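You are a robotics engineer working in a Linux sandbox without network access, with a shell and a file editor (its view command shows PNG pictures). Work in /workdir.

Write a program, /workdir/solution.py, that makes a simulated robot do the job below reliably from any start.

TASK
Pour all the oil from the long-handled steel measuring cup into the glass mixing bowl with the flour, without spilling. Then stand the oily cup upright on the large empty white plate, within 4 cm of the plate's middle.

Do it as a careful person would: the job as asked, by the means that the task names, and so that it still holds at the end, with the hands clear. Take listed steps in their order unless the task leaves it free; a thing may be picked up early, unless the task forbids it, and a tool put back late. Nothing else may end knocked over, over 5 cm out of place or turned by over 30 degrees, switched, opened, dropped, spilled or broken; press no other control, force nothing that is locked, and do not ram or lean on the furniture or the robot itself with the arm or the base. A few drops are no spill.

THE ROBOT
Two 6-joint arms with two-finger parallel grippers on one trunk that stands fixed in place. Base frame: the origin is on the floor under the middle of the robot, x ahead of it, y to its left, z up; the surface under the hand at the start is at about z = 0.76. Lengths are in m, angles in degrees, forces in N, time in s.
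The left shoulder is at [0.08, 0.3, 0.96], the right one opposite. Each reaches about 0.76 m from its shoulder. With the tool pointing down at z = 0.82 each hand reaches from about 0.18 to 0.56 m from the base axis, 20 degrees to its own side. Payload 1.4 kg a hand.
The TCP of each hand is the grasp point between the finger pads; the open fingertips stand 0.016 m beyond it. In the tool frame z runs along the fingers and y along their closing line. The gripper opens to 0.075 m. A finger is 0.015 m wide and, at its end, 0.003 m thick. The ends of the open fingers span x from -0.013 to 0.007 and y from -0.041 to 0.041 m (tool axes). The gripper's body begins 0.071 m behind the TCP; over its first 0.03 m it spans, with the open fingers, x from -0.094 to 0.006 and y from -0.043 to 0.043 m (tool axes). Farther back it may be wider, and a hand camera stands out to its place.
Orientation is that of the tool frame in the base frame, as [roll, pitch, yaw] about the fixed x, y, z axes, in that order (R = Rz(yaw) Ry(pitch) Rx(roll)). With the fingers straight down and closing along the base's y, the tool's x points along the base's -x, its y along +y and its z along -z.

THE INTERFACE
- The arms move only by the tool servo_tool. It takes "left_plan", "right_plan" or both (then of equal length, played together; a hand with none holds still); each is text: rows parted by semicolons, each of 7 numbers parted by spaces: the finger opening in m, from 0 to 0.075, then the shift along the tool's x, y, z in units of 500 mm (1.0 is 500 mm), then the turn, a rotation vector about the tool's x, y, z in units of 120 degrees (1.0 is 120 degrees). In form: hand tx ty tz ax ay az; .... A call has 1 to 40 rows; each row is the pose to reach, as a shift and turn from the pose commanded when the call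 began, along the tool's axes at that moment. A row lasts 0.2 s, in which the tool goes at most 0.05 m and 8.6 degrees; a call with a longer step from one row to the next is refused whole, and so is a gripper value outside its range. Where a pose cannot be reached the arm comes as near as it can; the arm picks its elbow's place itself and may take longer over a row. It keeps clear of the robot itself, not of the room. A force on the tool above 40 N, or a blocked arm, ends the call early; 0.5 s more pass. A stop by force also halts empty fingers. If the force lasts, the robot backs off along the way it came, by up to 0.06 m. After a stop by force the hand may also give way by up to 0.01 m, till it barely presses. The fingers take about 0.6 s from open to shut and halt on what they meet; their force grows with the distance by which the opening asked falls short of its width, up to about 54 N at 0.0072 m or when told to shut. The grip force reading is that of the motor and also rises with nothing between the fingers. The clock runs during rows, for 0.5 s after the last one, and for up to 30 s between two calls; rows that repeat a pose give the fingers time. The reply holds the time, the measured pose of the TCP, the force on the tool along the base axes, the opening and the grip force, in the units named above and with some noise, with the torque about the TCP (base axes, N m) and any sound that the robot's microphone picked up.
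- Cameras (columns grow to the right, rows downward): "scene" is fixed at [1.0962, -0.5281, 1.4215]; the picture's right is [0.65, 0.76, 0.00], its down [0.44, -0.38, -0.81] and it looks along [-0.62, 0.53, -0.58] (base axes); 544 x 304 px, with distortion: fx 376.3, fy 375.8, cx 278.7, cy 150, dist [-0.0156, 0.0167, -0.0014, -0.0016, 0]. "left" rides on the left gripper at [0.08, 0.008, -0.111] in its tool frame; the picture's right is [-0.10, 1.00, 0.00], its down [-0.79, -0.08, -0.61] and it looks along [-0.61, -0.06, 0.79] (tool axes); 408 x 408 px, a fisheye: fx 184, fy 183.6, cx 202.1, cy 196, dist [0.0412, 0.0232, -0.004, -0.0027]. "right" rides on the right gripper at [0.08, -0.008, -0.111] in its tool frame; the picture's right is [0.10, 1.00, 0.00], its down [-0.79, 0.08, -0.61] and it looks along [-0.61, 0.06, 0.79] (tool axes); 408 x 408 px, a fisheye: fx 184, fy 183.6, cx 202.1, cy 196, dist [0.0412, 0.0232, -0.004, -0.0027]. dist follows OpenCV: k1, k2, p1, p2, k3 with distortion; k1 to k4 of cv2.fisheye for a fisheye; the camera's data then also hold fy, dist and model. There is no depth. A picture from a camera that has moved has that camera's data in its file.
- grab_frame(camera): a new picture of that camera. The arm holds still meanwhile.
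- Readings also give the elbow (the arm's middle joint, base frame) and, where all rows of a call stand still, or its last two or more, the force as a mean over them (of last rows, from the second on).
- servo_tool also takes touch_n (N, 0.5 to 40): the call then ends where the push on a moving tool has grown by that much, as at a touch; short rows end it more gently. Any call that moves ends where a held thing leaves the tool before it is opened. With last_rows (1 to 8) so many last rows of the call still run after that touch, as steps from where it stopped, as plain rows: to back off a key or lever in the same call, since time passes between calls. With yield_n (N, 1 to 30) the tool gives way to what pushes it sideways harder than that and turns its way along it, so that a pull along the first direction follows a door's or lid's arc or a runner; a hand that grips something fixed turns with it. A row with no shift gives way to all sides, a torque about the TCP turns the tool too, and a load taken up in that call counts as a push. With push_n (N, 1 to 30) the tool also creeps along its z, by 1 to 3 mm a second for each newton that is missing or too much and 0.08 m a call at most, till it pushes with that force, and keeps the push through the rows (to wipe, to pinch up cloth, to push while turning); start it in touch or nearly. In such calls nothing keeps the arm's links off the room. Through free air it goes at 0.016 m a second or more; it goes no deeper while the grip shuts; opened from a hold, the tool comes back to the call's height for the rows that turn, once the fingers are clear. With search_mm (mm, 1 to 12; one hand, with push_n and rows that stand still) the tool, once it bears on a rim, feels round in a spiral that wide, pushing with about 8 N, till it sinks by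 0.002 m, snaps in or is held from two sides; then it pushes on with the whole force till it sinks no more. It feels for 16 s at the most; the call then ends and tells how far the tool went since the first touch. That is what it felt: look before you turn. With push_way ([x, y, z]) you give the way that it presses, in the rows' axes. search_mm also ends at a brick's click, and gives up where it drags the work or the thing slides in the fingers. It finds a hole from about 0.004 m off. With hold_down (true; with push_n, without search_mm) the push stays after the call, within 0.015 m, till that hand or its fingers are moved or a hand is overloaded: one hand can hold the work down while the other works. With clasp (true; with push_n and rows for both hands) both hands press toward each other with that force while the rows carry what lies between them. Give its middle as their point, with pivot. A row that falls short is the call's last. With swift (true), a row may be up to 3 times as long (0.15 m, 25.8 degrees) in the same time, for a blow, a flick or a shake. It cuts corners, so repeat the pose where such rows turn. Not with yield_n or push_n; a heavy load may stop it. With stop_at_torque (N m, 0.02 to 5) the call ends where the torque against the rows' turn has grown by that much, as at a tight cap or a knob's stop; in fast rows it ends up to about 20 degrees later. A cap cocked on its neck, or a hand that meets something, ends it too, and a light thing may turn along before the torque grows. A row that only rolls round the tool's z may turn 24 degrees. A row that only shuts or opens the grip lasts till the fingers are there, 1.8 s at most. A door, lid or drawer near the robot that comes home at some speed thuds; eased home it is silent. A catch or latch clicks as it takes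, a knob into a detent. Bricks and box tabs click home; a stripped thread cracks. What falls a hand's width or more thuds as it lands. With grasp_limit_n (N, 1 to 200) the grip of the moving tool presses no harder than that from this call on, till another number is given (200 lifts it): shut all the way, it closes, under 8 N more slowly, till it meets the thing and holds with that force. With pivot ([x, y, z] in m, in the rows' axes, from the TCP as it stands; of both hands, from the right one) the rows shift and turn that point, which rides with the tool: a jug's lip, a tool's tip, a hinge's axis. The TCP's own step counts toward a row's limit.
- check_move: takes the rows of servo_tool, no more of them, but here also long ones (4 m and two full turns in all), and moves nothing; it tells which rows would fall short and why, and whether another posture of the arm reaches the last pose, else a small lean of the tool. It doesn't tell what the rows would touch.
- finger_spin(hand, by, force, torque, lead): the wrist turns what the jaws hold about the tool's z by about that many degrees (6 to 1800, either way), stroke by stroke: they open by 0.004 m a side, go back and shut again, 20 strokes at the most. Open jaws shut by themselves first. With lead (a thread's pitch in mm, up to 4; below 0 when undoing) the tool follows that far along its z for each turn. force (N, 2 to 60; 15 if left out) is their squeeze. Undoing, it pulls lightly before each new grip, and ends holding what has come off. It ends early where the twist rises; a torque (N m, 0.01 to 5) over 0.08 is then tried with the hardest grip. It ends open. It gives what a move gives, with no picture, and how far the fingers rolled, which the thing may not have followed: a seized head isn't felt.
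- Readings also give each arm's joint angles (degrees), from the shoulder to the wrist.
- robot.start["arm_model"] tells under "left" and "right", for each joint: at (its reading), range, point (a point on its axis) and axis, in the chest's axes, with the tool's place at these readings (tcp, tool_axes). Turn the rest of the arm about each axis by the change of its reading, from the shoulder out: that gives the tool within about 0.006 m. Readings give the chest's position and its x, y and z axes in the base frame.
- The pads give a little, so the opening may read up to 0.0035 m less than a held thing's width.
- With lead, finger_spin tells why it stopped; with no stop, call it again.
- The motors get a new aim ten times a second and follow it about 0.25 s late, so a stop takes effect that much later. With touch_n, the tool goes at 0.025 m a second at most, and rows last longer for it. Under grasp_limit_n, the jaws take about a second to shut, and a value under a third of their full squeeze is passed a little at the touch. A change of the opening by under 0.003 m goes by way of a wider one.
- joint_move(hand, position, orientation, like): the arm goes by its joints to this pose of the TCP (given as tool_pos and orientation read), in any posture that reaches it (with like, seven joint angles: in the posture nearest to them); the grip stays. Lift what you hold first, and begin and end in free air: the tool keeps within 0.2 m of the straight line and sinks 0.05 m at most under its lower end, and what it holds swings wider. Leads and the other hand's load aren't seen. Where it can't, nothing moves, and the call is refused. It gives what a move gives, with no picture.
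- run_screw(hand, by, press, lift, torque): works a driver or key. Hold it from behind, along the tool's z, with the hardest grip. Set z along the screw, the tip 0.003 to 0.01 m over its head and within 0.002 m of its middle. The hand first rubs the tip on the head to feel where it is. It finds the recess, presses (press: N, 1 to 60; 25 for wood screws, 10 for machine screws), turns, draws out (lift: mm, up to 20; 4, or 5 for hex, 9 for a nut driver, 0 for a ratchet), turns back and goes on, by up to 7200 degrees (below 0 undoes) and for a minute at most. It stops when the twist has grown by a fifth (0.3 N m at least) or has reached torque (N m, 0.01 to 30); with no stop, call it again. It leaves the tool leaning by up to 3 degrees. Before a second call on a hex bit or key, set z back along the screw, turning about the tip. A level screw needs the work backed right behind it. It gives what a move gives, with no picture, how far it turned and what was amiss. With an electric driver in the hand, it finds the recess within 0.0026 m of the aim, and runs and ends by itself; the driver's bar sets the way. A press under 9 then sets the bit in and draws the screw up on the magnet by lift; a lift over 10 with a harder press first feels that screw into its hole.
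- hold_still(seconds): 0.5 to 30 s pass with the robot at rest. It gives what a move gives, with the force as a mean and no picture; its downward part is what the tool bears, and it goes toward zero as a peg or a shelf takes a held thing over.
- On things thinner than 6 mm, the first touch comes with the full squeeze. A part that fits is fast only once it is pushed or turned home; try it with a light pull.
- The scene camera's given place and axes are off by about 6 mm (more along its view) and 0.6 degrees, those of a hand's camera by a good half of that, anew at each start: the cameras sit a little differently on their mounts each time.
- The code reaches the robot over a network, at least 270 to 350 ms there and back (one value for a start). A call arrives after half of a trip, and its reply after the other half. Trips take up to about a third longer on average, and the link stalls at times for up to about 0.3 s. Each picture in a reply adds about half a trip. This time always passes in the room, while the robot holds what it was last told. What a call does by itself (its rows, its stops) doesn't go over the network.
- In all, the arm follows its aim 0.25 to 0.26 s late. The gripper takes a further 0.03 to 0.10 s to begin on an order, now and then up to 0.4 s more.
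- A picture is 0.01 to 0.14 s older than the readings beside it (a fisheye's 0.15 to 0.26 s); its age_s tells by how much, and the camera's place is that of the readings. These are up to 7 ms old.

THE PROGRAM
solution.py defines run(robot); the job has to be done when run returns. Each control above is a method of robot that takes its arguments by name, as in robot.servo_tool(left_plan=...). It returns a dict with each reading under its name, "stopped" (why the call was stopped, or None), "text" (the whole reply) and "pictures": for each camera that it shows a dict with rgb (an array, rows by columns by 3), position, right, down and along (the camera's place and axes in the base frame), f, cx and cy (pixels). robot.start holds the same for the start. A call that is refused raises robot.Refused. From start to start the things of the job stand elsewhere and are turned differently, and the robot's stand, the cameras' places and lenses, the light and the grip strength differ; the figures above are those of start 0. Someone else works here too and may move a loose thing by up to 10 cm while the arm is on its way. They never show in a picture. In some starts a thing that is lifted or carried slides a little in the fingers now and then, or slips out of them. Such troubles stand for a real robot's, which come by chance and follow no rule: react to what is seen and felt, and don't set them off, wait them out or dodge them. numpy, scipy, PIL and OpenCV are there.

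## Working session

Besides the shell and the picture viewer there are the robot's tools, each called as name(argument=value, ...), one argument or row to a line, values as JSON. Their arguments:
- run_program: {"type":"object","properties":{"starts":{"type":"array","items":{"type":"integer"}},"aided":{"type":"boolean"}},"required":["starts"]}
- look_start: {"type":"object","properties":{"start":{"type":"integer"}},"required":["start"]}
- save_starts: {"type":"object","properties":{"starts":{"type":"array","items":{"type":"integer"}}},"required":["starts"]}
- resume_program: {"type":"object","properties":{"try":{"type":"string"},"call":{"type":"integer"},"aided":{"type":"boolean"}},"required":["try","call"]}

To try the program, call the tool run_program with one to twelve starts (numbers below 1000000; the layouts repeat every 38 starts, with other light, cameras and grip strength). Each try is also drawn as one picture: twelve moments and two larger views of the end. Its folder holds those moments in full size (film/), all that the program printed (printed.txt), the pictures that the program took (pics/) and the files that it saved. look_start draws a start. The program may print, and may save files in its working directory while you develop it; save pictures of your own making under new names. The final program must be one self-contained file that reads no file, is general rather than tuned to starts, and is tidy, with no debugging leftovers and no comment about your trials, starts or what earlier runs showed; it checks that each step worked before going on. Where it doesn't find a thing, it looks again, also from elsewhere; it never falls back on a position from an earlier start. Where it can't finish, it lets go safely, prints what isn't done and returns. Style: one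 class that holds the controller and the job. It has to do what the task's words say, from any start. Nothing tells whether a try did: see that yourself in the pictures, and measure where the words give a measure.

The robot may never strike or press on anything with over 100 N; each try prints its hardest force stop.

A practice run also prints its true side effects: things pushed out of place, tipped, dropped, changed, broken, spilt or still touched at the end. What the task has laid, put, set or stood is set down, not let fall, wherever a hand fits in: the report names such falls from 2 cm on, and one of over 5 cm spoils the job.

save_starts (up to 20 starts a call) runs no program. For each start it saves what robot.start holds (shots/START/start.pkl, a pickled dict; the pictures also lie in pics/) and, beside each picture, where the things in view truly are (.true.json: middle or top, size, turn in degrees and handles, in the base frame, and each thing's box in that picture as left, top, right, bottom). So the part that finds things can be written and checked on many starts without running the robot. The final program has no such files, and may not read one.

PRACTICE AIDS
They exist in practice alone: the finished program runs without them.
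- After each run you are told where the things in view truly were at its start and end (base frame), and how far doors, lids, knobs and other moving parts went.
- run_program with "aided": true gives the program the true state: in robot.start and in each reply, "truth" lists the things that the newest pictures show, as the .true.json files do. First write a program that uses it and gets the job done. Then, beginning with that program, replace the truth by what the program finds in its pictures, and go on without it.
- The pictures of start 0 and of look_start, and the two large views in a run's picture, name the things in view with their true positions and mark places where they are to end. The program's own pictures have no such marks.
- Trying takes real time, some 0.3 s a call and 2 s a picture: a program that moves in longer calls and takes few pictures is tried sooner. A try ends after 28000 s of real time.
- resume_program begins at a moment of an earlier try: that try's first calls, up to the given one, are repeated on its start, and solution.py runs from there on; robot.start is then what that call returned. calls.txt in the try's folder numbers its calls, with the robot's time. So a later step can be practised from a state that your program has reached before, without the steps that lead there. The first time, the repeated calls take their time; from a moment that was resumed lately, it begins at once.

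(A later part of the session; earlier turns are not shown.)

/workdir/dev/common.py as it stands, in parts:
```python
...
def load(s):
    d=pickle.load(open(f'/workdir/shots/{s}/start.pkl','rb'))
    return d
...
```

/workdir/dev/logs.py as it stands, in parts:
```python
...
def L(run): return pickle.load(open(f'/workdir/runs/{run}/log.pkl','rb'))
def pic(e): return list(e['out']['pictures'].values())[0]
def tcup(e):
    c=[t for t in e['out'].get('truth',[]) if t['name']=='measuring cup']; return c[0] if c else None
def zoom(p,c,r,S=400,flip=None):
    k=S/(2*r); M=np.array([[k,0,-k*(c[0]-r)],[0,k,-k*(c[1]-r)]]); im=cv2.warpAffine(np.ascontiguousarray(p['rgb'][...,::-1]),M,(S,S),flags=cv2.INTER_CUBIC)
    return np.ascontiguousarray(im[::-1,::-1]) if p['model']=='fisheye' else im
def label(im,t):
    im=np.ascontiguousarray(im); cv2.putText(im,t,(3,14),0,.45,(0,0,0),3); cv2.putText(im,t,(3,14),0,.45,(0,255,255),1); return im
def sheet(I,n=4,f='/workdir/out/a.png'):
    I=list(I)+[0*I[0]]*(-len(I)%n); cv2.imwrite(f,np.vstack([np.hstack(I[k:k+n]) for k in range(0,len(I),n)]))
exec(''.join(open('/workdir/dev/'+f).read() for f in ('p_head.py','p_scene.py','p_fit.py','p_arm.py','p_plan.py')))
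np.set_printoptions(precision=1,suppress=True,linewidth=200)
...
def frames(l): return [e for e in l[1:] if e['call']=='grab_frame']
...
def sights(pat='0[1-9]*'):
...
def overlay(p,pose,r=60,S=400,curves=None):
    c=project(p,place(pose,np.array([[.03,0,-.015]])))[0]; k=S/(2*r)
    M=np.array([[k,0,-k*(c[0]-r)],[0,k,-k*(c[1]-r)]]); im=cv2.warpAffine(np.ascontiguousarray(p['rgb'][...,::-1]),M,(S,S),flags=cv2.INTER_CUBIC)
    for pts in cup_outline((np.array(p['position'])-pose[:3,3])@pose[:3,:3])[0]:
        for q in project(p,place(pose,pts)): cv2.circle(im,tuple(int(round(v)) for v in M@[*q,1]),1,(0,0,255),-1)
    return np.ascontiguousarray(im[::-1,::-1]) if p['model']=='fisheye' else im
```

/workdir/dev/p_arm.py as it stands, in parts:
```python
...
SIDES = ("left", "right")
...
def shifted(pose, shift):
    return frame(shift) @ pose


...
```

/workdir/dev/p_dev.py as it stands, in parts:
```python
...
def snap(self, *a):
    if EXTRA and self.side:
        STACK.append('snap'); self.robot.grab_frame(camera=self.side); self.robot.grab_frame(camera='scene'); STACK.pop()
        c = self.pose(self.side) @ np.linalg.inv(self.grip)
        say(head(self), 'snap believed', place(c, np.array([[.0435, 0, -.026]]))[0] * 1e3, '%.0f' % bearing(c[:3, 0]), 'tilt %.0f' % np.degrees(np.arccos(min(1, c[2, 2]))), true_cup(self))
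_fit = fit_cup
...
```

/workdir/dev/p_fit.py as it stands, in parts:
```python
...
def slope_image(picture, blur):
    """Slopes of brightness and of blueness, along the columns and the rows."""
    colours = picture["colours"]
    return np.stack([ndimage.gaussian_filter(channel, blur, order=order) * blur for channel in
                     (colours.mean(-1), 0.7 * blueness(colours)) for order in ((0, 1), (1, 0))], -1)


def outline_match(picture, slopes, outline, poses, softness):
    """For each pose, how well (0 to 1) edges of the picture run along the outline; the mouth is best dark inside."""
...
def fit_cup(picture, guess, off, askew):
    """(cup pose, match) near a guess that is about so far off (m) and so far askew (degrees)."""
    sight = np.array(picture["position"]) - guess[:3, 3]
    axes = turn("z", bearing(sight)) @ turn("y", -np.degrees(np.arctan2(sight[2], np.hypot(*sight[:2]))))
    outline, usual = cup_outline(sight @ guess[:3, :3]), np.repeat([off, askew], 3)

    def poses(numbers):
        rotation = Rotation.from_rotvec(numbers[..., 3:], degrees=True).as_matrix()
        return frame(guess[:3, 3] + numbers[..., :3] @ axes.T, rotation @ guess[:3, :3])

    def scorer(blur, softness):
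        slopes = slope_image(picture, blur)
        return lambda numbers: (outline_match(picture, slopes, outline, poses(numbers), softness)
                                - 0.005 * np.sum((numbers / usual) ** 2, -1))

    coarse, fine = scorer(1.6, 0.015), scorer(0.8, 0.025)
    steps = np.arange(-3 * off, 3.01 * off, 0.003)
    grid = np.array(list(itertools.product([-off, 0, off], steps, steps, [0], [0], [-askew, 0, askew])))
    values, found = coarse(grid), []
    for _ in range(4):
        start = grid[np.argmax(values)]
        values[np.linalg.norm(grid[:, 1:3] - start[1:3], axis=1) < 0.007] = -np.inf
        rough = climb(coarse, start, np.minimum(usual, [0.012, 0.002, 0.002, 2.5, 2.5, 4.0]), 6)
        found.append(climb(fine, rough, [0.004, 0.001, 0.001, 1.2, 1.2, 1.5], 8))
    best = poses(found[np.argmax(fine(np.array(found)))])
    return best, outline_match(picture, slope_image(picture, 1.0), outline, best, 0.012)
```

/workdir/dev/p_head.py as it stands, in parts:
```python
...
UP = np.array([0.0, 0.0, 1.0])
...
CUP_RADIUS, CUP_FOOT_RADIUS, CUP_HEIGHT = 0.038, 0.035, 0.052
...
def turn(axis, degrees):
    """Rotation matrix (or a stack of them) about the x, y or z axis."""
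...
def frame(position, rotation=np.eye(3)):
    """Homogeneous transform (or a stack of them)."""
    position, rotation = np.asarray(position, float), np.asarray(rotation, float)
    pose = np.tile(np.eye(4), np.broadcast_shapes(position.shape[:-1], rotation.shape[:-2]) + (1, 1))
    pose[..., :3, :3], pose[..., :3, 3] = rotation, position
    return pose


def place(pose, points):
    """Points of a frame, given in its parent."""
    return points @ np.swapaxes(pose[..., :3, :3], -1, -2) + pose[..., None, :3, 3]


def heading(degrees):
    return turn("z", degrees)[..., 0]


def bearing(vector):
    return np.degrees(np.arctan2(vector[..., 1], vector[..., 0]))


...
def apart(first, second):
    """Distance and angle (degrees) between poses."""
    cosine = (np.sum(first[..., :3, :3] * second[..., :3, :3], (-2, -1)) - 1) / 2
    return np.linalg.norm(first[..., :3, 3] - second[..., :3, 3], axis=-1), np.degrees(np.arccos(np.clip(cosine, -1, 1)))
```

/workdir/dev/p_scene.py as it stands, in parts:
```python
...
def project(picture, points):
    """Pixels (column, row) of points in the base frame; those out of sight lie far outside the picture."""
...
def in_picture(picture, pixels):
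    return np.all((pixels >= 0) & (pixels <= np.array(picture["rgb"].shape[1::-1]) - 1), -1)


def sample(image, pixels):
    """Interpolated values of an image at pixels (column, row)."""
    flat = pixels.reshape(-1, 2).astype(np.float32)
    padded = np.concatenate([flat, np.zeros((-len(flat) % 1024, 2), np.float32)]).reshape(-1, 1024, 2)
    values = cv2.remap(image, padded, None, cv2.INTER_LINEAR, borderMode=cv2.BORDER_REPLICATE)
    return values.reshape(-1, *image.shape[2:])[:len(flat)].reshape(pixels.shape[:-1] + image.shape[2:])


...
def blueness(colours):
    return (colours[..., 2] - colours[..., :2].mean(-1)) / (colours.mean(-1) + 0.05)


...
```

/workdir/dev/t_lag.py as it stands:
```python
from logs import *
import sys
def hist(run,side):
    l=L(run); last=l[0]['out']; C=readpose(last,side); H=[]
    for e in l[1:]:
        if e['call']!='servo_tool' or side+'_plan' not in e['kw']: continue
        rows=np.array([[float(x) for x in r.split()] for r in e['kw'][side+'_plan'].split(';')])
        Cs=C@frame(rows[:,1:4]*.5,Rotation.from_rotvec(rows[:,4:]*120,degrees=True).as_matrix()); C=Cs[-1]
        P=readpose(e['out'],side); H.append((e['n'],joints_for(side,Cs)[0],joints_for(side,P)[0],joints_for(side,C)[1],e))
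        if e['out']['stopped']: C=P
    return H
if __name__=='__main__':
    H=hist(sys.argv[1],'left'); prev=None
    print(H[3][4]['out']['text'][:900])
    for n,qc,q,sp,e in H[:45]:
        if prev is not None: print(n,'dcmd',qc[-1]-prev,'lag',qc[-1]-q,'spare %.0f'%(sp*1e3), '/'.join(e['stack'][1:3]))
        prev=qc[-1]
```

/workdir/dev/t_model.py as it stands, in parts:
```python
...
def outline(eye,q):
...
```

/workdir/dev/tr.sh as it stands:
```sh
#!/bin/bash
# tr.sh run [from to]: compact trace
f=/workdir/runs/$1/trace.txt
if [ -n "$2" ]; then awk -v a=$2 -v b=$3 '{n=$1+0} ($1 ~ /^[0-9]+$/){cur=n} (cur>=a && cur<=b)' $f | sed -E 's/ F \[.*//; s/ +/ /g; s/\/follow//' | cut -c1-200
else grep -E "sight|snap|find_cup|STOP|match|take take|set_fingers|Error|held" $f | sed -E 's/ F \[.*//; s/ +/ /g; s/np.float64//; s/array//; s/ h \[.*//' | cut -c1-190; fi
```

```bash
cd /workdir/dev && cat > t_lag2.py <<'EOF'
from t_lag import *
H=hist('010_start33','right'); prev=None
for n,qc,q,sp,e in H[3:34]:
    if prev is not None: print(n,'el %.0f'%q[2],'lag',qc[-1]-q,'spare %.0f'%(sp*1e3), '/'.join(e['stack'][1:3]), [l[:150] for l in e['out']['text'].split('\n') if ': [' not in l and not l.startswith(('time','left_','right_'))])
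    prev=qc[-1]
# friction band per run
import os
for run in sorted(os.listdir('../runs')):
    if not run.startswith(('010','011')) or run.endswith('33'): continue
    H=hist(run,'left'); X=[];Y=[]
    prev=None
    for n,qc,q,sp,e in H:
        if prev is not None and e['state']['side'] is None and sp>.01:
            path=np.vstack([prev,qc]); s=np.zeros(6)+np.nan
            d=path[-1]-path[max(0,len(path)-2-max(3,len(path)//3))]
            X.append(np.where(abs(path[-1]-path[0])>3,np.sign(d)*(np.sign(d)==np.sign(path[-1]-path[0])),0)); Y.append(qc[-1]-q)
        prev=qc[-1]
    X=np.array(X);Y=np.array(Y)
    if len(X)<10: continue
    m=lambda j,sg: Y[X[:,j]==sg,j].mean() if (X[:,j]==sg).any() else np.nan
    print(run,'band',np.array([(m(j,1)-m(j,-1))/2 for j in range(6)]),'mid',np.array([(m(j,1)+m(j,-1))/2 for j in range(6)]),'sd',np.array([Y[X[:,j]==1,j].std() for j in range(6)]))
EOF
python3 t_lag2.py 2>/dev/null | sed -E 's/ +/ /g'
```

```text
9 el -30 lag [ 0. 2.9 -6. 3.1 -0. 0.1] spare 32 take/travel []
10 el -49 lag [ 0.2 2.4 -5.6 3.3 -0.7 0.6] spare 9 take/travel []
12 el -76 lag [ 0.1 -0.3 -0.4 1.5 0.3 1.6] spare -18 take/go ["right hand out of reach, approached as far as the arm can: row 3 (row 3: the arm can't take that pose from this posture; short by 0.011 m and 1.0 degr"]
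13 el -76 lag [ 0.1 -0.3 0. 2.3 1.3 2.5] spare -32 take/go ["right hand out of reach, approached as far as the arm can: row 1 (row 1: the arm can't take that pose from this posture; short by 0.005 m and 0.0 degr"]
14 el -73 lag [-0. 1.2 -2.8 5.2 2.3 3.3] spare -44 take/go ["right hand out of reach, approached as far as the arm can: row 1 (row 1: the arm can't take that pose from this posture; short by 0.005 m and 1.0 degr"]
15 el -71 lag [-0.1 2.7 -4.8 7.2 3.2 4.1] spare -58 take/go ["right hand out of reach, approached as far as the arm can: row 1 (row 1: the arm can't take that pose from this posture; short by 0.004 m and 1.0 degr"]
16 el -68 lag [-0.2 5. -8.4 10.5 4.2 4.7] spare -71 take/go ["right hand out of reach, approached as far as the arm can: row 1 (row 1: the arm can't take that pose from this posture; short by 0.004 m and 1.0 degr"]
18 el -72 lag [ 0.1 9.4 -3.8 6.1 4.7 6.1] spare -95 take/go ["right hand out of reach, approached as far as the arm can: row 2 (row 2: the arm can't take that pose from this posture; short by 0.005 m and 0.0 degr"]
19 el -76 lag [0.4 9.6 0. 1.8 5.3 7.2] spare -120 take/go ["right hand out of reach, approached as far as the arm can: row 3 (row 3: the arm can't take that pose from this posture; short by 0.009 m and 1.0 degr"]
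20 el -71 lag [ 0.5 18.2 -5.7 4. 5.5 8.4] spare -148 take/go ["right hand out of reach, approached as far as the arm can: row 2 (row 2: the arm can't take that pose from this posture; short by 0.009 m and 0.0 degr"]
21 el -72 lag [ 0.8 18.6 -3.9 1.7 6.4 9.2] spare -178 take/go ["right hand out of reach, approached as far as the arm can: row 2 (row 2: the arm can't take that pose from this posture; short by 0.004 m and 0.0 degr"]
22 el -74 lag [ 0.7 20.5 -1.8 0.1 6.8 10.1] spare -206 take/go ["right hand out of reach, approached as far as the arm can: row 2 (row 2: the arm can't take that pose from this posture; short by 0.011 m and 0.0 degr"]
23 el -73 lag [ 1. 25.7 -3.5 -0.6 7.4 11.2] spare -236 take/go ["right hand out of reach, approached as far as the arm can: row 3 (row 3: the arm can't take that pose from this posture; short by 0.005 m and 0.0 degr"]
24 el -71 lag [ 1.4 29.9 -5.1 -0.7 8. 12.1] spare -268 take/go ["right hand out of reach, approached as far as the arm can: row 3 (row 3: the arm can't take that pose from this posture; short by 0.01 m and 0.0 degre"]
25 el -70 lag [ 1.7 32.2 -6.3 -0.9 8.7 12.9] spare -301 take/go ["right hand out of reach, approached as far as the arm can: row 2 (row 2: the arm can't take that pose from this posture; short by 0.009 m and 0.0 degr"]
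26 el -70 lag [ 1.8 34.4 -6.5 -1.5 9. 13.7] spare -331 take/go ["right hand out of reach, approached as far as the arm can: row 2 (row 2: the arm can't take that pose from this posture; short by 0.009 m and 0.0 degr"]
27 el -71 lag [ 1.8 35.6 -5.1 -2.8 9.4 14.4] spare -363 take/go ["right hand out of reach, approached as far as the arm can: row 2 (row 2: the arm can't take that pose from this posture; short by 0.008 m and 0.0 degr"]
28 el -73 lag [ 1.8 35.8 -3.3 -3.4 9.4 14.5] spare -363 take/set_fingers []
29 el -72 lag [ 1.9 35.3 -3.9 -2.8 9.2 14.5] spare -363 take/let_go []
30 el -72 lag [ 0.9 39.3 -4.6 -4.6 9. 13.6] spare -341 take/let_go ["right hand out of reach, approached as far as the arm can: row 8 (row 8: the arm can't take that pose from this posture; short by 0.012 m and 0.0 degr"]
32 el -43 lag [ 10.4 63.6 -33.3 0.7 -0.4 22. ] spare -200 park/travel []
33 el -2 lag [ 30.9 91.2 -74.5 12.7 -11.8 38.5] spare -23 park/travel []
35 el -42 lag [ 11.7 64.9 -34.2 -1. -2.9 22.7] spare -193 take/travel []
36 el -73 lag [ 2. 37.3 -3.5 -6.6 6.1 15.4] spare -348 take/travel ["right hand out of reach, approached as far as the arm can: row 13 (row 13: the arm can't take that pose from this posture; short by 0.008 m and 0.0 de"]
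37 el -73 lag [ 2.2 39. -2.8 -5. 5.9 15.8] spare -352 take/travel ["right hand out of reach, approached as far as the arm can: row 2 (row 2: the arm can't take that pose from this posture; short by 0.007 m and 1.0 degr"]
38 el -73 lag [ 2. 37.4 -3.5 -4.6 7.6 15.1] spare -361 take/travel []
39 el -72 lag [ 1.8 37.5 -3.9 -4.8 7.6 15. ] spare -361 take/travel ["right hand out of reach, approached as far as the arm can: row 2 (row 2: the arm can't take that pose from this posture; short by 0.007 m and 1.0 degr"]
41 el -54 lag [ 1.9 45.7 -22.5 4.2 6.8 16. ] spare -352 take/go []
42 el -55 lag [ 1.8 44.8 -21.4 2.9 6.4 16. ] spare -349 take/go []
43 el -51 lag [ 1.7 46.8 -25.2 5.2 6. 16.1] spare -346 take/go []
010_start0 band [0.2 0.6 0.5 0.5 0.4 0.4] mid [ 0. -0.1 -0. -0.1 -0.1 -0.1] sd [0.2 0.2 0.3 0.2 0.1 0.2]
010_start1 band [0.2 0.7 0.3 0.5 0.3 0.1] mid [-0.1 0.1 -0. -0.1 0.1 0. ] sd [0. 0.2 0.3 0.1 0.1 0.1]
010_start10 band [0.2 0.6 0.3 0.4 0.3 0.1] mid [ 0. -0.2 0.1 -0.1 -0.1 0.1] sd [0.3 0.3 0.2 0.3 0.2 0.3]
010_start11 band [0.2 0.3 0.5 0.7 0.1 0.3] mid [ 0. 0.5 -2.7 2.1 -0.2 0.1] sd [0.2 0.6 3. 2.5 0.1 0.2]
010_start37 band [-2.1 -2.5 4.9 4.9 0.4 0.4] mid [-2.2 3.1 -4.7 4.4 -0.1 0. ] sd [3.5 0.2 0.4 5.3 0.2 0. ]
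010_start5 band [ 0.3 0.5 0.1 0.6 0.2 -0. ] mid [-0.2 0.2 -1.4 -0.3 -0.1 -0.5] sd [1.4 2.3 4.4 1.3 0.3 1. ]
010_start6 band [0.3 0.6 0.5 0.6 0.3 0.2] mid [ 0.1 0.1 -0.2 0.2 -0. -0.2] sd [0.1 0.3 0.4 0.3 0. 0. ]
011_start12 band [0.2 0.7 0.3 0.1 0.3 0.2] mid [ 0. 0.3 -0.5 0.4 -0. 0.1] sd [0.1 0.3 0.6 0.4 0. 0.2]
011_start13 band [0.2 0.6 0.3 0.4 0.4 0.3] mid [-0. -0.2 0.3 -0.2 -0. 0. ] sd [0.1 0.1 0.3 0.4 0. 0.2]
011_start153 band [0.2 0.7 0.1 0.4 0.3 0.3] mid [ 0. -0.1 0.1 -0.1 0.1 -0. ] sd [0.1 0.2 0.2 0.4 0.2 0.1]
011_start18 band [0.1 0.9 0.5 0.3 0.2 0.2] mid [-0. 0. -0.4 0.1 0.1 0.1] sd [0.1 0.3 0. 0.3 0.1 0.2]
011_start2 band [0.2 0.7 0.3 0.5 0.5 0.3] mid [-0.1 -0.1 -0. -0. 0.2 -0. ] sd [0.1 0.2 0.2 0.2 0.1 0.1]
011_start23 band [0.1 0.9 0.6 0.1 0.3 0.4] mid [-0.1 0.1 -0.2 -0. -0.1 -0.1] sd [0.1 0.3 0.2 0.2 0.1 0.1]
011_start3 band [0.2 0.6 0.3 0.3 0.4 0.3] mid [ 0. -0. 0.1 -0.1 -0.1 -0.1] sd [0.1 0.1 0.2 0.3 0.1 0.1]
011_start39 band [0.2 0.6 0.2 0.5 0.5 0.3] mid [ 0. 0.1 -0.1 0.1 -0.1 0. ] sd [0. 0. 0.4 0.2 0.1 0.2]
011_start4 band [0.3 0.7 0.2 0.3 0.3 0.3] mid [ 0.1 -0.1 0.1 0. -0. -0.1] sd [0.1 0.2 0.2 0.3 0.1 0.2]
011_start8 band [0.1 0.8 0.5 0.4 0.2 0.3] mid [ 0. -0.1 -0.1 -0. -0. -0. ] sd [0.1 0.3 0.3 0.4 0.2 0.2]
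011_start9 band [0.2 0.7 0.3 0.3 0.4 0.3] mid [-0. 0. -0.2 0.1 -0. -0.1] sd [0. 0.1 0.1 0.3 0.1 0.1]
```

```bash
cd /workdir/dev && for r in 10 5 0 1; do echo "== $r"; ./tr.sh 010_start$r | grep -E "snap|STOP|set_fingers" | sed -E 's/ err .* op/ op/; s/snap believed//; s/advance\///' | cut -c1-150 | head -24; done
```

```text
== 10
 17 t40 take/set_fingers l 5 pos [532.9 57.5 804.7] op 15.5
 21 t45  [553.9 34.7 837.9] 138 tilt 0 TRUE [538. 51. 836.] yaw 140.0 tilt 0
 STOP 23 time_s: 50.0
 24 t52 set_fingers l 5 pos [445.1 40.2 910.7] op 41.8
 38 t84 take/set_fingers l 5 pos [420.1 69.7 806.2] op 18.5
 42 t89  [450.9 66.4 834.1] 167 tilt 1 TRUE [457. 71. 830.] yaw 169.0 tilt 1
 49 t103 pour  [ 575.3 -225.5 933.1] 122 tilt 11 TRUE [ 580. -225. 925.] yaw 123.0 tilt 10
 72 t158  [ 575.1 -224.2 929.5] 122 tilt 10 TRUE [ 578. -225. 921.] yaw 123.0 tilt 9
 79 t171 set_on_plate  [643.8 213.2 862.3] 172 tilt 0 TRUE [649. 214. 859.] yaw 173.0 tilt 1
 90 t187 set_on_plate  [659.3 210.1 794.9] 172 tilt 1 TRUE [665. 211. 792.] yaw 172.0 tilt 1
 91 t190 set_on_plate/let_go/set_fingers l 5 pos [620.7 216.1 811.6] op 41.8
== 5
 27 t55 take/set_fingers l 5 pos [701.8 -11.9 813.2] op 8.3
 34 t66  [734.2 59.3 816.4] 54 tilt 3 TRUE [746. 39. 812.] yaw 52.0 tilt 21
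 40 t86 set_aside  [571.8 69.4 832.6] 90 tilt 0 TRUE [580. 63. 826.] yaw 87.0 tilt 27
 50 t99 set_aside  [578.2 66.6 797.9] 90 tilt 1 TRUE [586. 58. 793.] yaw 87.0 tilt 27
 51 t102 set_aside/let_go/set_fingers l 5 pos [580.7 -10. 812. ] op 42.0
 70 t145 take/set_fingers l 5 pos [564.7 19.4 804.8] op 5.3
 75 t151  [599.5 73.5 836.9] 77 tilt 0 TRUE [588. 61. 834.] yaw 87.0 tilt 4
 STOP 77 time_s: 157.1
 78 t159 set_fingers l 5 pos [508.7 46.6 928.9] op 41.6
116 t236 take/set_fingers l 5 pos [507.9 106.5 802. ] op 17.2
120 t241  [508.8 72.5 833.3] 100 tilt 1 TRUE [506. 65. 835.] yaw 100.0 tilt 1
126 t255 pour  [ 581.5 -223.4 923.2] 123 tilt 10 TRUE [ 573. -232. 931.] yaw 123.0 tilt 13
149 t307  [ 580.9 -223.4 922.3] 123 tilt 10 TRUE [ 568. -231. 928.] yaw 123.0 tilt 10
155 t318 set_on_plate  [558.3 192. 867.8] 168 tilt 1 TRUE [551. 187. 876.] yaw 168.0 tilt 4
167 t335 set_on_plate  [575.9 190.5 786.2] 168 tilt 1 TRUE [569. 187. 795.] yaw 168.0 tilt 3
168 t338 set_on_plate/let_go/set_fingers l 5 pos [536.8 198.9 801.9] op 41.6
== 0
 19 t43 take/set_fingers l 5 pos [682.2 -9.2 806.5] op 5.6
 25 t50  [742.9 31.4 839.8] 13 tilt 0 TRUE [745. 30. 835.] yaw 15.0 tilt 1
 31 t70 set_aside  [585.5 93.7 831.4] 70 tilt 0 TRUE [595. 100. 833.] yaw 71.0 tilt 6
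 40 t82 set_aside  [592.5 89.8 788.9] 70 tilt 1 TRUE [602. 95. 792.] yaw 70.0 tilt 7
 41 t85 set_aside/let_go/set_fingers l 5 pos [589.1 15.6 807.2] op 42.1
 58 t129 take/set_fingers l 5 pos [548.5 60.9 802.7] op 4.8
 62 t134  [591.7 107.6 836.5] 72 tilt 1 TRUE [599. 94. 812.] yaw 58.0 tilt 5
 68 t152 set_aside  [538.6 95.6 833.3] 100 tilt 0 TRUE [555. 91. 809.] yaw 87.0 tilt 4
 78 t165 set_aside  [544.4 91.1 803.9] 100 tilt 1 TRUE [562. 85. 786.] yaw 87.0 tilt 0
 79 t168 set_aside/let_go/set_fingers l 5 pos [515.2 34.7 805.7] op 41.9
101 t212 take/set_fingers l 5 pos [552.1 116.9 800.5] op 16.3
105 t216  [544. 81.5 835.3] 85 tilt 1 TRUE [543. 90. 839.] yaw 85.0 tilt 0
113 t235 pour  [ 598.7 -187.1 926.9] 126 tilt 10 TRUE [ 593. -175. 920.] yaw 127.0 tilt 6
135 t287  [ 598.3 -187. 916.5] 126 tilt 9 TRUE [ 590. -176. 911.] yaw 127.0 tilt 3
142 t300 set_on_plate  [591.6 205.1 865.7] 170 tilt 1 TRUE [580. 206. 869.] yaw 171.0 tilt 6
151 t312 set_on_plate  [603.5 203.1 796.5] 170 tilt 1 TRUE [592. 205. 800.] yaw 171.0 tilt 6
152 t316 set_on_plate/let_go/set_fingers l 5 pos [565.4 210.1 813.9] op 42.1
== 1
 22 t53 take/set_fingers l 5 pos [423.9 -15.6 804. ] op 18.2
 26 t58  [456. -12. 833.5] 176 tilt 1 TRUE [462. -7. 833.] yaw 178.0 tilt 1
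 31 t69 pour  [703.3 105.4 940.1] 142 tilt 0 TRUE [705. 103. 938.] yaw 144.0 tilt 2
 34 t69  [703.3 105.4 940.1] 142 tilt 0 TRUE [705. 103. 938.] yaw 144.0 tilt 2
 38 t79 pour  [699. 112.8 935.4] 141 tilt 0 TRUE [702. 114. 934.] yaw 143.0 tilt 2
 41 t79  [699. 112.8 935.4] 141 tilt 0 TRUE [702. 114. 934.] yaw 143.0 tilt 2
 45 t87 pour  [700.2 107.2 933.3] 141 tilt 0 TRUE [703. 108. 932.] yaw 143.0 tilt 2
 48 t87  [700.2 107.2 933.3] 141 tilt 0 TRUE [703. 108. 932.] yaw 143.0 tilt 2
 52 t95 pour  [697.3 106.9 933.5] 141 tilt 0 TRUE [700. 108. 932.] yaw 143.0 tilt 2
 55 t95  [697.3 106.9 933.5] 141 tilt 0 TRUE [700. 108. 932.] yaw 143.0 tilt 2
 59 t103 pour  [699. 107.7 932.9] 141 tilt 0 TRUE [702. 107. 932.] yaw 143.0 tilt 2
 62 t103  [699. 107.7 932.9] 141 tilt 0 TRUE [702. 107. 931.] yaw 143.0 tilt 2
 66 t111 pour  [697.5 108. 933.9] 141 tilt 0 TRUE [700. 108. 933.] yaw 143.0 tilt 2
 69 t111  [697.5 108. 933.9] 141 tilt 0 TRUE [700. 108. 933.] yaw 143.0 tilt 2
 73 t118 pour  [700.7 107.3 934.7] 141 tilt 0 TRUE [703. 107. 933.] yaw 143.0 tilt 2
 76 t118  [700.7 107.3 934.7] 141 tilt 0 TRUE [703. 107. 933.] yaw 143.0 tilt 2
 80 t128 pour  [699.7 109.7 936. ] 141 tilt 0 TRUE [702. 111. 935.] yaw 143.0 tilt 1
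 83 t128  [699.7 109.7 936. ] 141 tilt 0 TRUE [702. 110. 935.] yaw 143.0 tilt 1
 87 t136 pour  [698.3 108.8 932.1] 141 tilt 0 TRUE [701. 110. 931.] yaw 143.0 tilt 2
 90 t136  [698.3 108.8 932.1] 141 tilt 0 TRUE [701. 110. 931.] yaw 143.0 tilt 2
 94 t144 pour  [699.9 108.1 933.6] 141 tilt 0 TRUE [702. 109. 932.] yaw 143.0 tilt 2
 97 t144  [699.9 108.1 933.6] 141 tilt 0 TRUE [702. 109. 932.] yaw 143.0 tilt 2
```

```bash
cd /workdir/dev && cat > t_lag3.py <<'EOF'
from t_lag import *
import os
for run in sorted(os.listdir('../runs')):
    if not run.startswith(('010','011')): continue
    for side in SIDES:
        H=hist(run,side); least=0
        for n,qc,q,sp,e in H:
            t=[l for l in e['out']['text'].split('\n') if 'out of reach' in l]
            if t: print(run,side,n,'first fail: spare %.0f'%(sp*1e3),'lowest elbow before %.0f'%least,qc[-1],qc[:,2].min().round(),t[0][55:260]); break
            least=min(least,qc[:,2].min())
        else:
            if least<-55: print(run,side,'no fail, lowest elbow %.0f'%least)
EOF
python3 t_lag3.py | sed -E 's/ +/ /g'
```

```text
010_start0 left no fail, lowest elbow -68
010_start10 left no fail, lowest elbow -58
010_start10 right 3 first fail: spare 8 lowest elbow before 0 [ -0.2 55.3 -56.4 91.3 0.4 -0.3] -56.0 an: row 4 (row 4: joint 4 at its end (1 is at the shoulder); short by 0.008 m and 0.0 degrees)
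010_start11 left 57 first fail: spare -3 lowest elbow before -76 [-17.1 78.3 -76.2 69.3 -43.7 58.3] -76.0 n: row 7 (row 7: the arm can't take that pose from this posture; short by 0.007 m and 0.0 degrees)
010_start33 right 3 first fail: spare 6 lowest elbow before 0 [ -0.2 56.3 -59.3 92.6 0.4 -0.4] -59.0 an: row 4 (row 4: joint 4 at its end (1 is at the shoulder); short by 0.009 m and 0.0 degrees)
010_start37 left 70 first fail: spare -10 lowest elbow before -39 [-42.1 71.1 -76.2 34.6 -14.6 7.1] -76.0 n: row 20 (row 20: the arm is stretched; short by 0.003 m and 0.0 degrees)
010_start37 right 3 first fail: spare 7 lowest elbow before 0 [ -0.2 55.5 -56.9 91.1 0.5 -0.4] -57.0 an: row 4 (row 4: joint 4 at its end (1 is at the shoulder); short by 0.007 m and 0.0 degrees)
010_start5 left 17 first fail: spare -4 lowest elbow before -64 [-23.1 86.3 -76.2 21. -12.8 3.7] -76.0 n: row 6 (row 6: the arm is stretched; short by 0.008 m and 0.0 degrees)
010_start5 right 3 first fail: spare 7 lowest elbow before 0 [ -0.4 55. -56.7 90.9 0.1 -0.4] -57.0 an: row 4 (row 4: joint 4 at its end (1 is at the shoulder); short by 0.005 m and 0.0 degrees)
011_start18 left no fail, lowest elbow -57
011_start2 right no fail, lowest elbow -58
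011_start75 right 3 first fail: spare 7 lowest elbow before 0 [ -0.1 55.5 -56.9 91.2 0.5 -0.3] -57.0 an: row 4 (row 4: joint 4 at its end (1 is at the shoulder); short by 0.006 m and 0.0 degrees)
011_start9 right no fail, lowest elbow -56
```

```bash
cd /workdir/dev
python3 - <<'EOF'
s=open('p_fit.py').read()
s=s.replace("""    return best, outline_match(picture, slope_image(picture, 1.0), outline, best, 0.012)
""","""    in_view = in_picture(picture, project(picture, place(best, outline[0]))).mean(-1) @ outline[1]
    return best, outline_match(picture, slope_image(picture, 1.0), outline, best, 0.012) / max(in_view, 0.75)
""")
open('p_fit.py','w').write(s)
EOF
cat > t_fit3.py <<'EOF'
from logs import *
from multiprocessing import Pool
S=[s for s in sights('011*') if s['e']['stack'][-1] in ('lift150','lift100')]
def f(a):
    k,j=a; s=S[k]; r=np.random.default_rng(100*k+j)
    g=shifted(s['cup'],heading(r.uniform(0,360))*(r.uniform(.0,.03) if j<2 else r.uniform(.09,.11)))@frame(np.zeros(3),turn('z',r.normal()*2))
    T,m=fit_cup(s['p'],g,.015,3.); return m,np.linalg.norm((T-F[s['run'],s['n']][0])[:3,3])
F=pickle.load(open('../out/fits.pkl','rb'))
with Pool(2) as P: R=np.array(P.map(f,[(k,j) for k in range(len(S)) for j in range(5)])).reshape(len(S),5,2)
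print('near: match',np.sort(100*R[:,:2,0].ravel()).round()[:12],'dev',np.sort(1e3*R[:,:2,1].ravel()).round()[-14:])
far=R[:,2:].reshape(-1,2); print('far false',np.sort(100*far[far[:,1]>.03,0]).round()[-16:],len(far),(far[:,1]<.03).sum())
# oil level
out=[]
for s in sights('011*'):
    k=(s['run'],s['n'])
    if k not in F or F[k][1]<.7: continue
    T=F[k][0]; eye=(s['p']['position']-T[:3,3])@T[:3,:3]
    if eye[2]/np.hypot(*eye[:2])<.7: continue
    d=np.arange(.004,.046,.001); pts=(CUP_RADIUS-.001-d[:,None,None]*.058)*heading(bearing(eye)+180+np.linspace(-25,25,9))-d[:,None,None]*UP
    c=sample(s['p']['colours'],project(s['p'],place(T,pts))).mean(1); out.append(c)
o=np.median(out,0); print(len(out)); print(np.c_[d*1e3,o*100,100*blueness(o)][8:36:2])
EOF
OMP_NUM_THREADS=1 python3 t_fit3.py
```

```text
near: match [57. 58. 58. 58. 62. 63. 63. 64. 68. 69. 69. 69.] dev [ 1.  2.  2.  2.  2.  3.  3.  4.  4.  4.  7.  8.  8. 14.]
far false [50. 50. 50. 51. 51. 52. 54. 54. 55. 59. 60. 61. 64. 67. 68. 69.] 72 5
25
[[ 12.   37.3  36.6  36.6  -0.8]
 [ 14.   37.4  36.6  36.4  -1.4]
 [ 16.   37.2  36.6  36.3  -1.3]
 [ 18.   36.8  36.6  35.9  -1.8]
 [ 20.   36.9  36.4  35.9  -1.8]
 [ 22.   36.9  36.2  36.   -1.3]
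 [ 24.   36.6  36.3  36.4  -0.1]
 [ 26.   35.2  35.7  35.2  -0.6]
 [ 28.   30.6  31.4  30.9  -0.3]
 [ 30.   26.4  26.7  25.   -4.8]
 [ 32.   25.5  24.7  22.  -10.5]
 [ 34.   24.2  23.2  19.9 -13.9]
 [ 36.   23.3  21.4  17.8 -17.6]
 [ 38.   22.7  20.   17.  -17.6]]
```

```bash
cd /workdir/dev && cat > t_fit4.py <<'EOF'
from logs import *
from multiprocessing import Pool
S=[s for s in sights('011*') if s['e']['stack'][-1] in ('lift150','lift100')]
def f(a):
    k,j=a; s=S[k]; r=np.random.default_rng(100*k+j)
    g=shifted(s['cup'],heading(r.uniform(0,360))*(r.uniform(.0,.03) if j<2 else r.uniform(.09,.11)))@frame(np.zeros(3),turn('z',r.normal()*2))
    T,m=fit_cup(s['p'],g,.015,3.); return m,np.linalg.norm((T-F[s['run'],s['n']][0])[:3,3]),T,k,apart(T,g)
F=pickle.load(open('../out/fits.pkl','rb'))
with Pool(2) as P: R=P.map(f,[(k,j) for k in range(len(S)) for j in range(2,5)])
R=sorted([r for r in R if r[1]>.03],key=lambda r:-r[0])[:12]
sheet([label(overlay(S[k]['p'],T,70,300),f"{S[k]['run'][9:]} {m:.2f} d{1e3*a[0]:.0f} a{a[1]:.0f}") for m,d,T,k,a in R],6)
EOF
OMP_NUM_THREADS=1 python3 t_fit4.py
```

```text
(no output)
```

View /workdir/out/a.png

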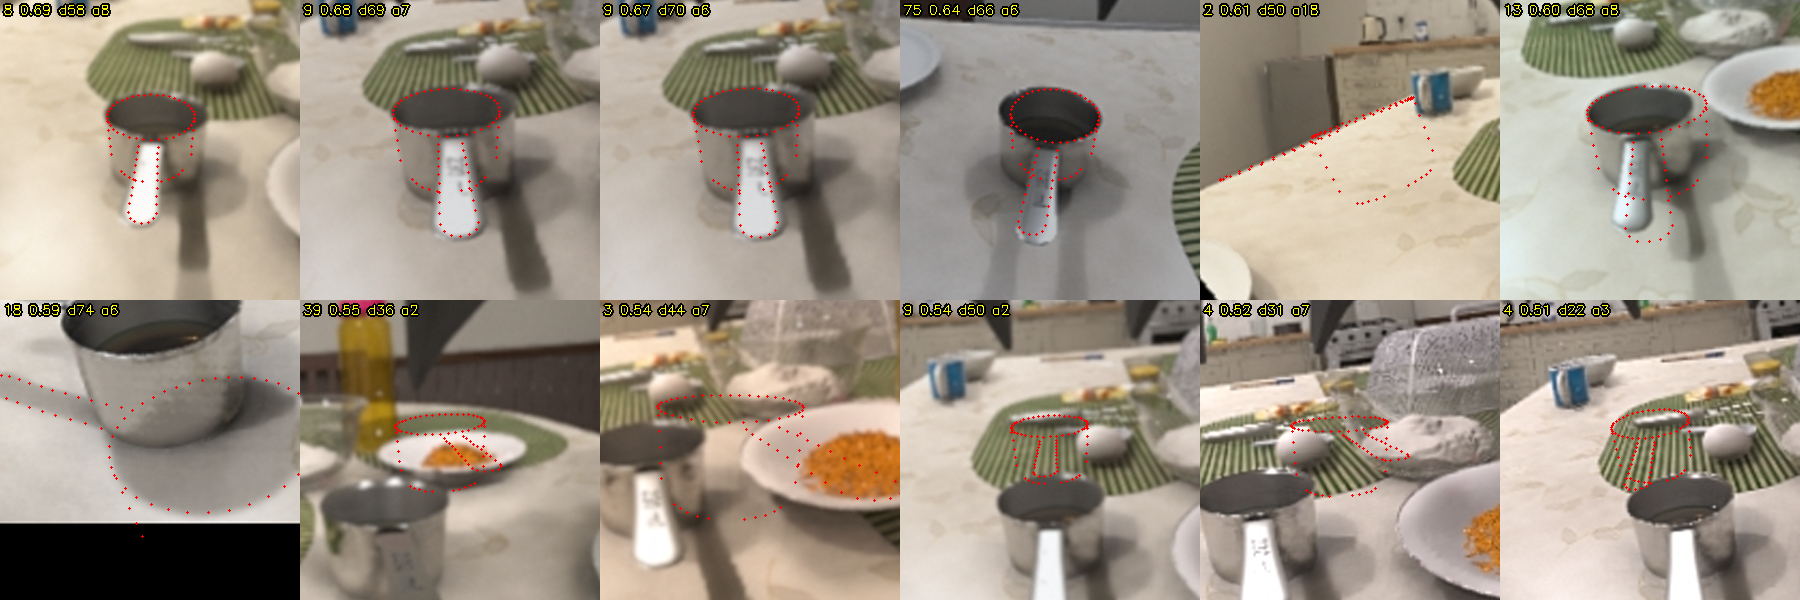

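```bash
cd /workdir/dev && cat > t_empty.py <<'EOF'
from logs import *
I=[]
for run in ['009_start7']+['010_start%d'%k for k in (0,5,6,10,11,37,1)]:
    fr=[e for e in frames(L(run)) if e['kw']['camera']=='scene' and tcup(e) and tcup(e)['centre'][2]>.89]
    a=[e for e in fr if not e['state']['poured']][-1:]; b=[e for e in fr if e['state']['poured']][:1]
    for e in a+b:
        p=pic(e); px=project(p,np.array([tcup(e)['centre']])-[0,0,.04])[0]; I.append(label(zoom(p,px,55,330),f"{run} {e['n']} {e['state']['poured']}"))
sheet(I,6)
EOF
python3 t_empty.py
```

```text
(no output)
```

View /workdir/out/a.png

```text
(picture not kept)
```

```bash
cd /workdir/dev && cat p_fit.py | tail -32 && ls /workdir/runs | tr '\n' ' '
```

```text
    return mean


def fit_cup(picture, guess, off, askew):
    """(cup pose, match) near a guess that is about so far off (m) and so far askew (degrees)."""
    sight = np.array(picture["position"]) - guess[:3, 3]
    axes = turn("z", bearing(sight)) @ turn("y", -np.degrees(np.arctan2(sight[2], np.hypot(*sight[:2]))))
    outline, usual = cup_outline(sight @ guess[:3, :3]), np.repeat([off, askew], 3)

    def poses(numbers):
        rotation = Rotation.from_rotvec(numbers[..., 3:], degrees=True).as_matrix()
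        return frame(guess[:3, 3] + numbers[..., :3] @ axes.T, rotation @ guess[:3, :3])

    def scorer(blur, softness):
        slopes = slope_image(picture, blur)
        return lambda numbers: (outline_match(picture, slopes, outline, poses(numbers), softness)
                                - 0.005 * np.sum((numbers / usual) ** 2, -1))

    coarse, fine = scorer(1.6, 0.015), scorer(0.8, 0.025)
    steps = np.arange(-3 * off, 3.01 * off, 0.003)
    grid = np.array(list(itertools.product([-off, 0, off], steps, steps, [0], [0], [-askew, 0, askew])))
    values, found = coarse(grid), []
    for _ in range(4):
        start = grid[np.argmax(values)]
        values[np.linalg.norm(grid[:, 1:3] - start[1:3], axis=1) < 0.007] = -np.inf
        rough = climb(coarse, start, np.minimum(usual, [0.012, 0.002, 0.002, 2.5, 2.5, 4.0]), 6)
        found.append(climb(fine, rough, [0.004, 0.001, 0.001, 1.2, 1.2, 1.5], 8))
    best = poses(found[np.argmax(fine(np.array(found)))])
    in_view = in_picture(picture, project(picture, place(best, outline[0]))).mean(-1) @ outline[1]
    return best, outline_match(picture, slope_image(picture, 1.0), outline, best, 0.012) / max(in_view, 0.75)


003_start7 004_start7 005_start0 009_start7 010_start0 010_start1 010_start10 010_start11 010_start33 010_start37 010_start5 010_start6 011_start12 011_start13 011_start153 011_start18 011_start2 011_start23 011_start3 011_start39 011_start4 011_start75 011_start8 011_start9 
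```

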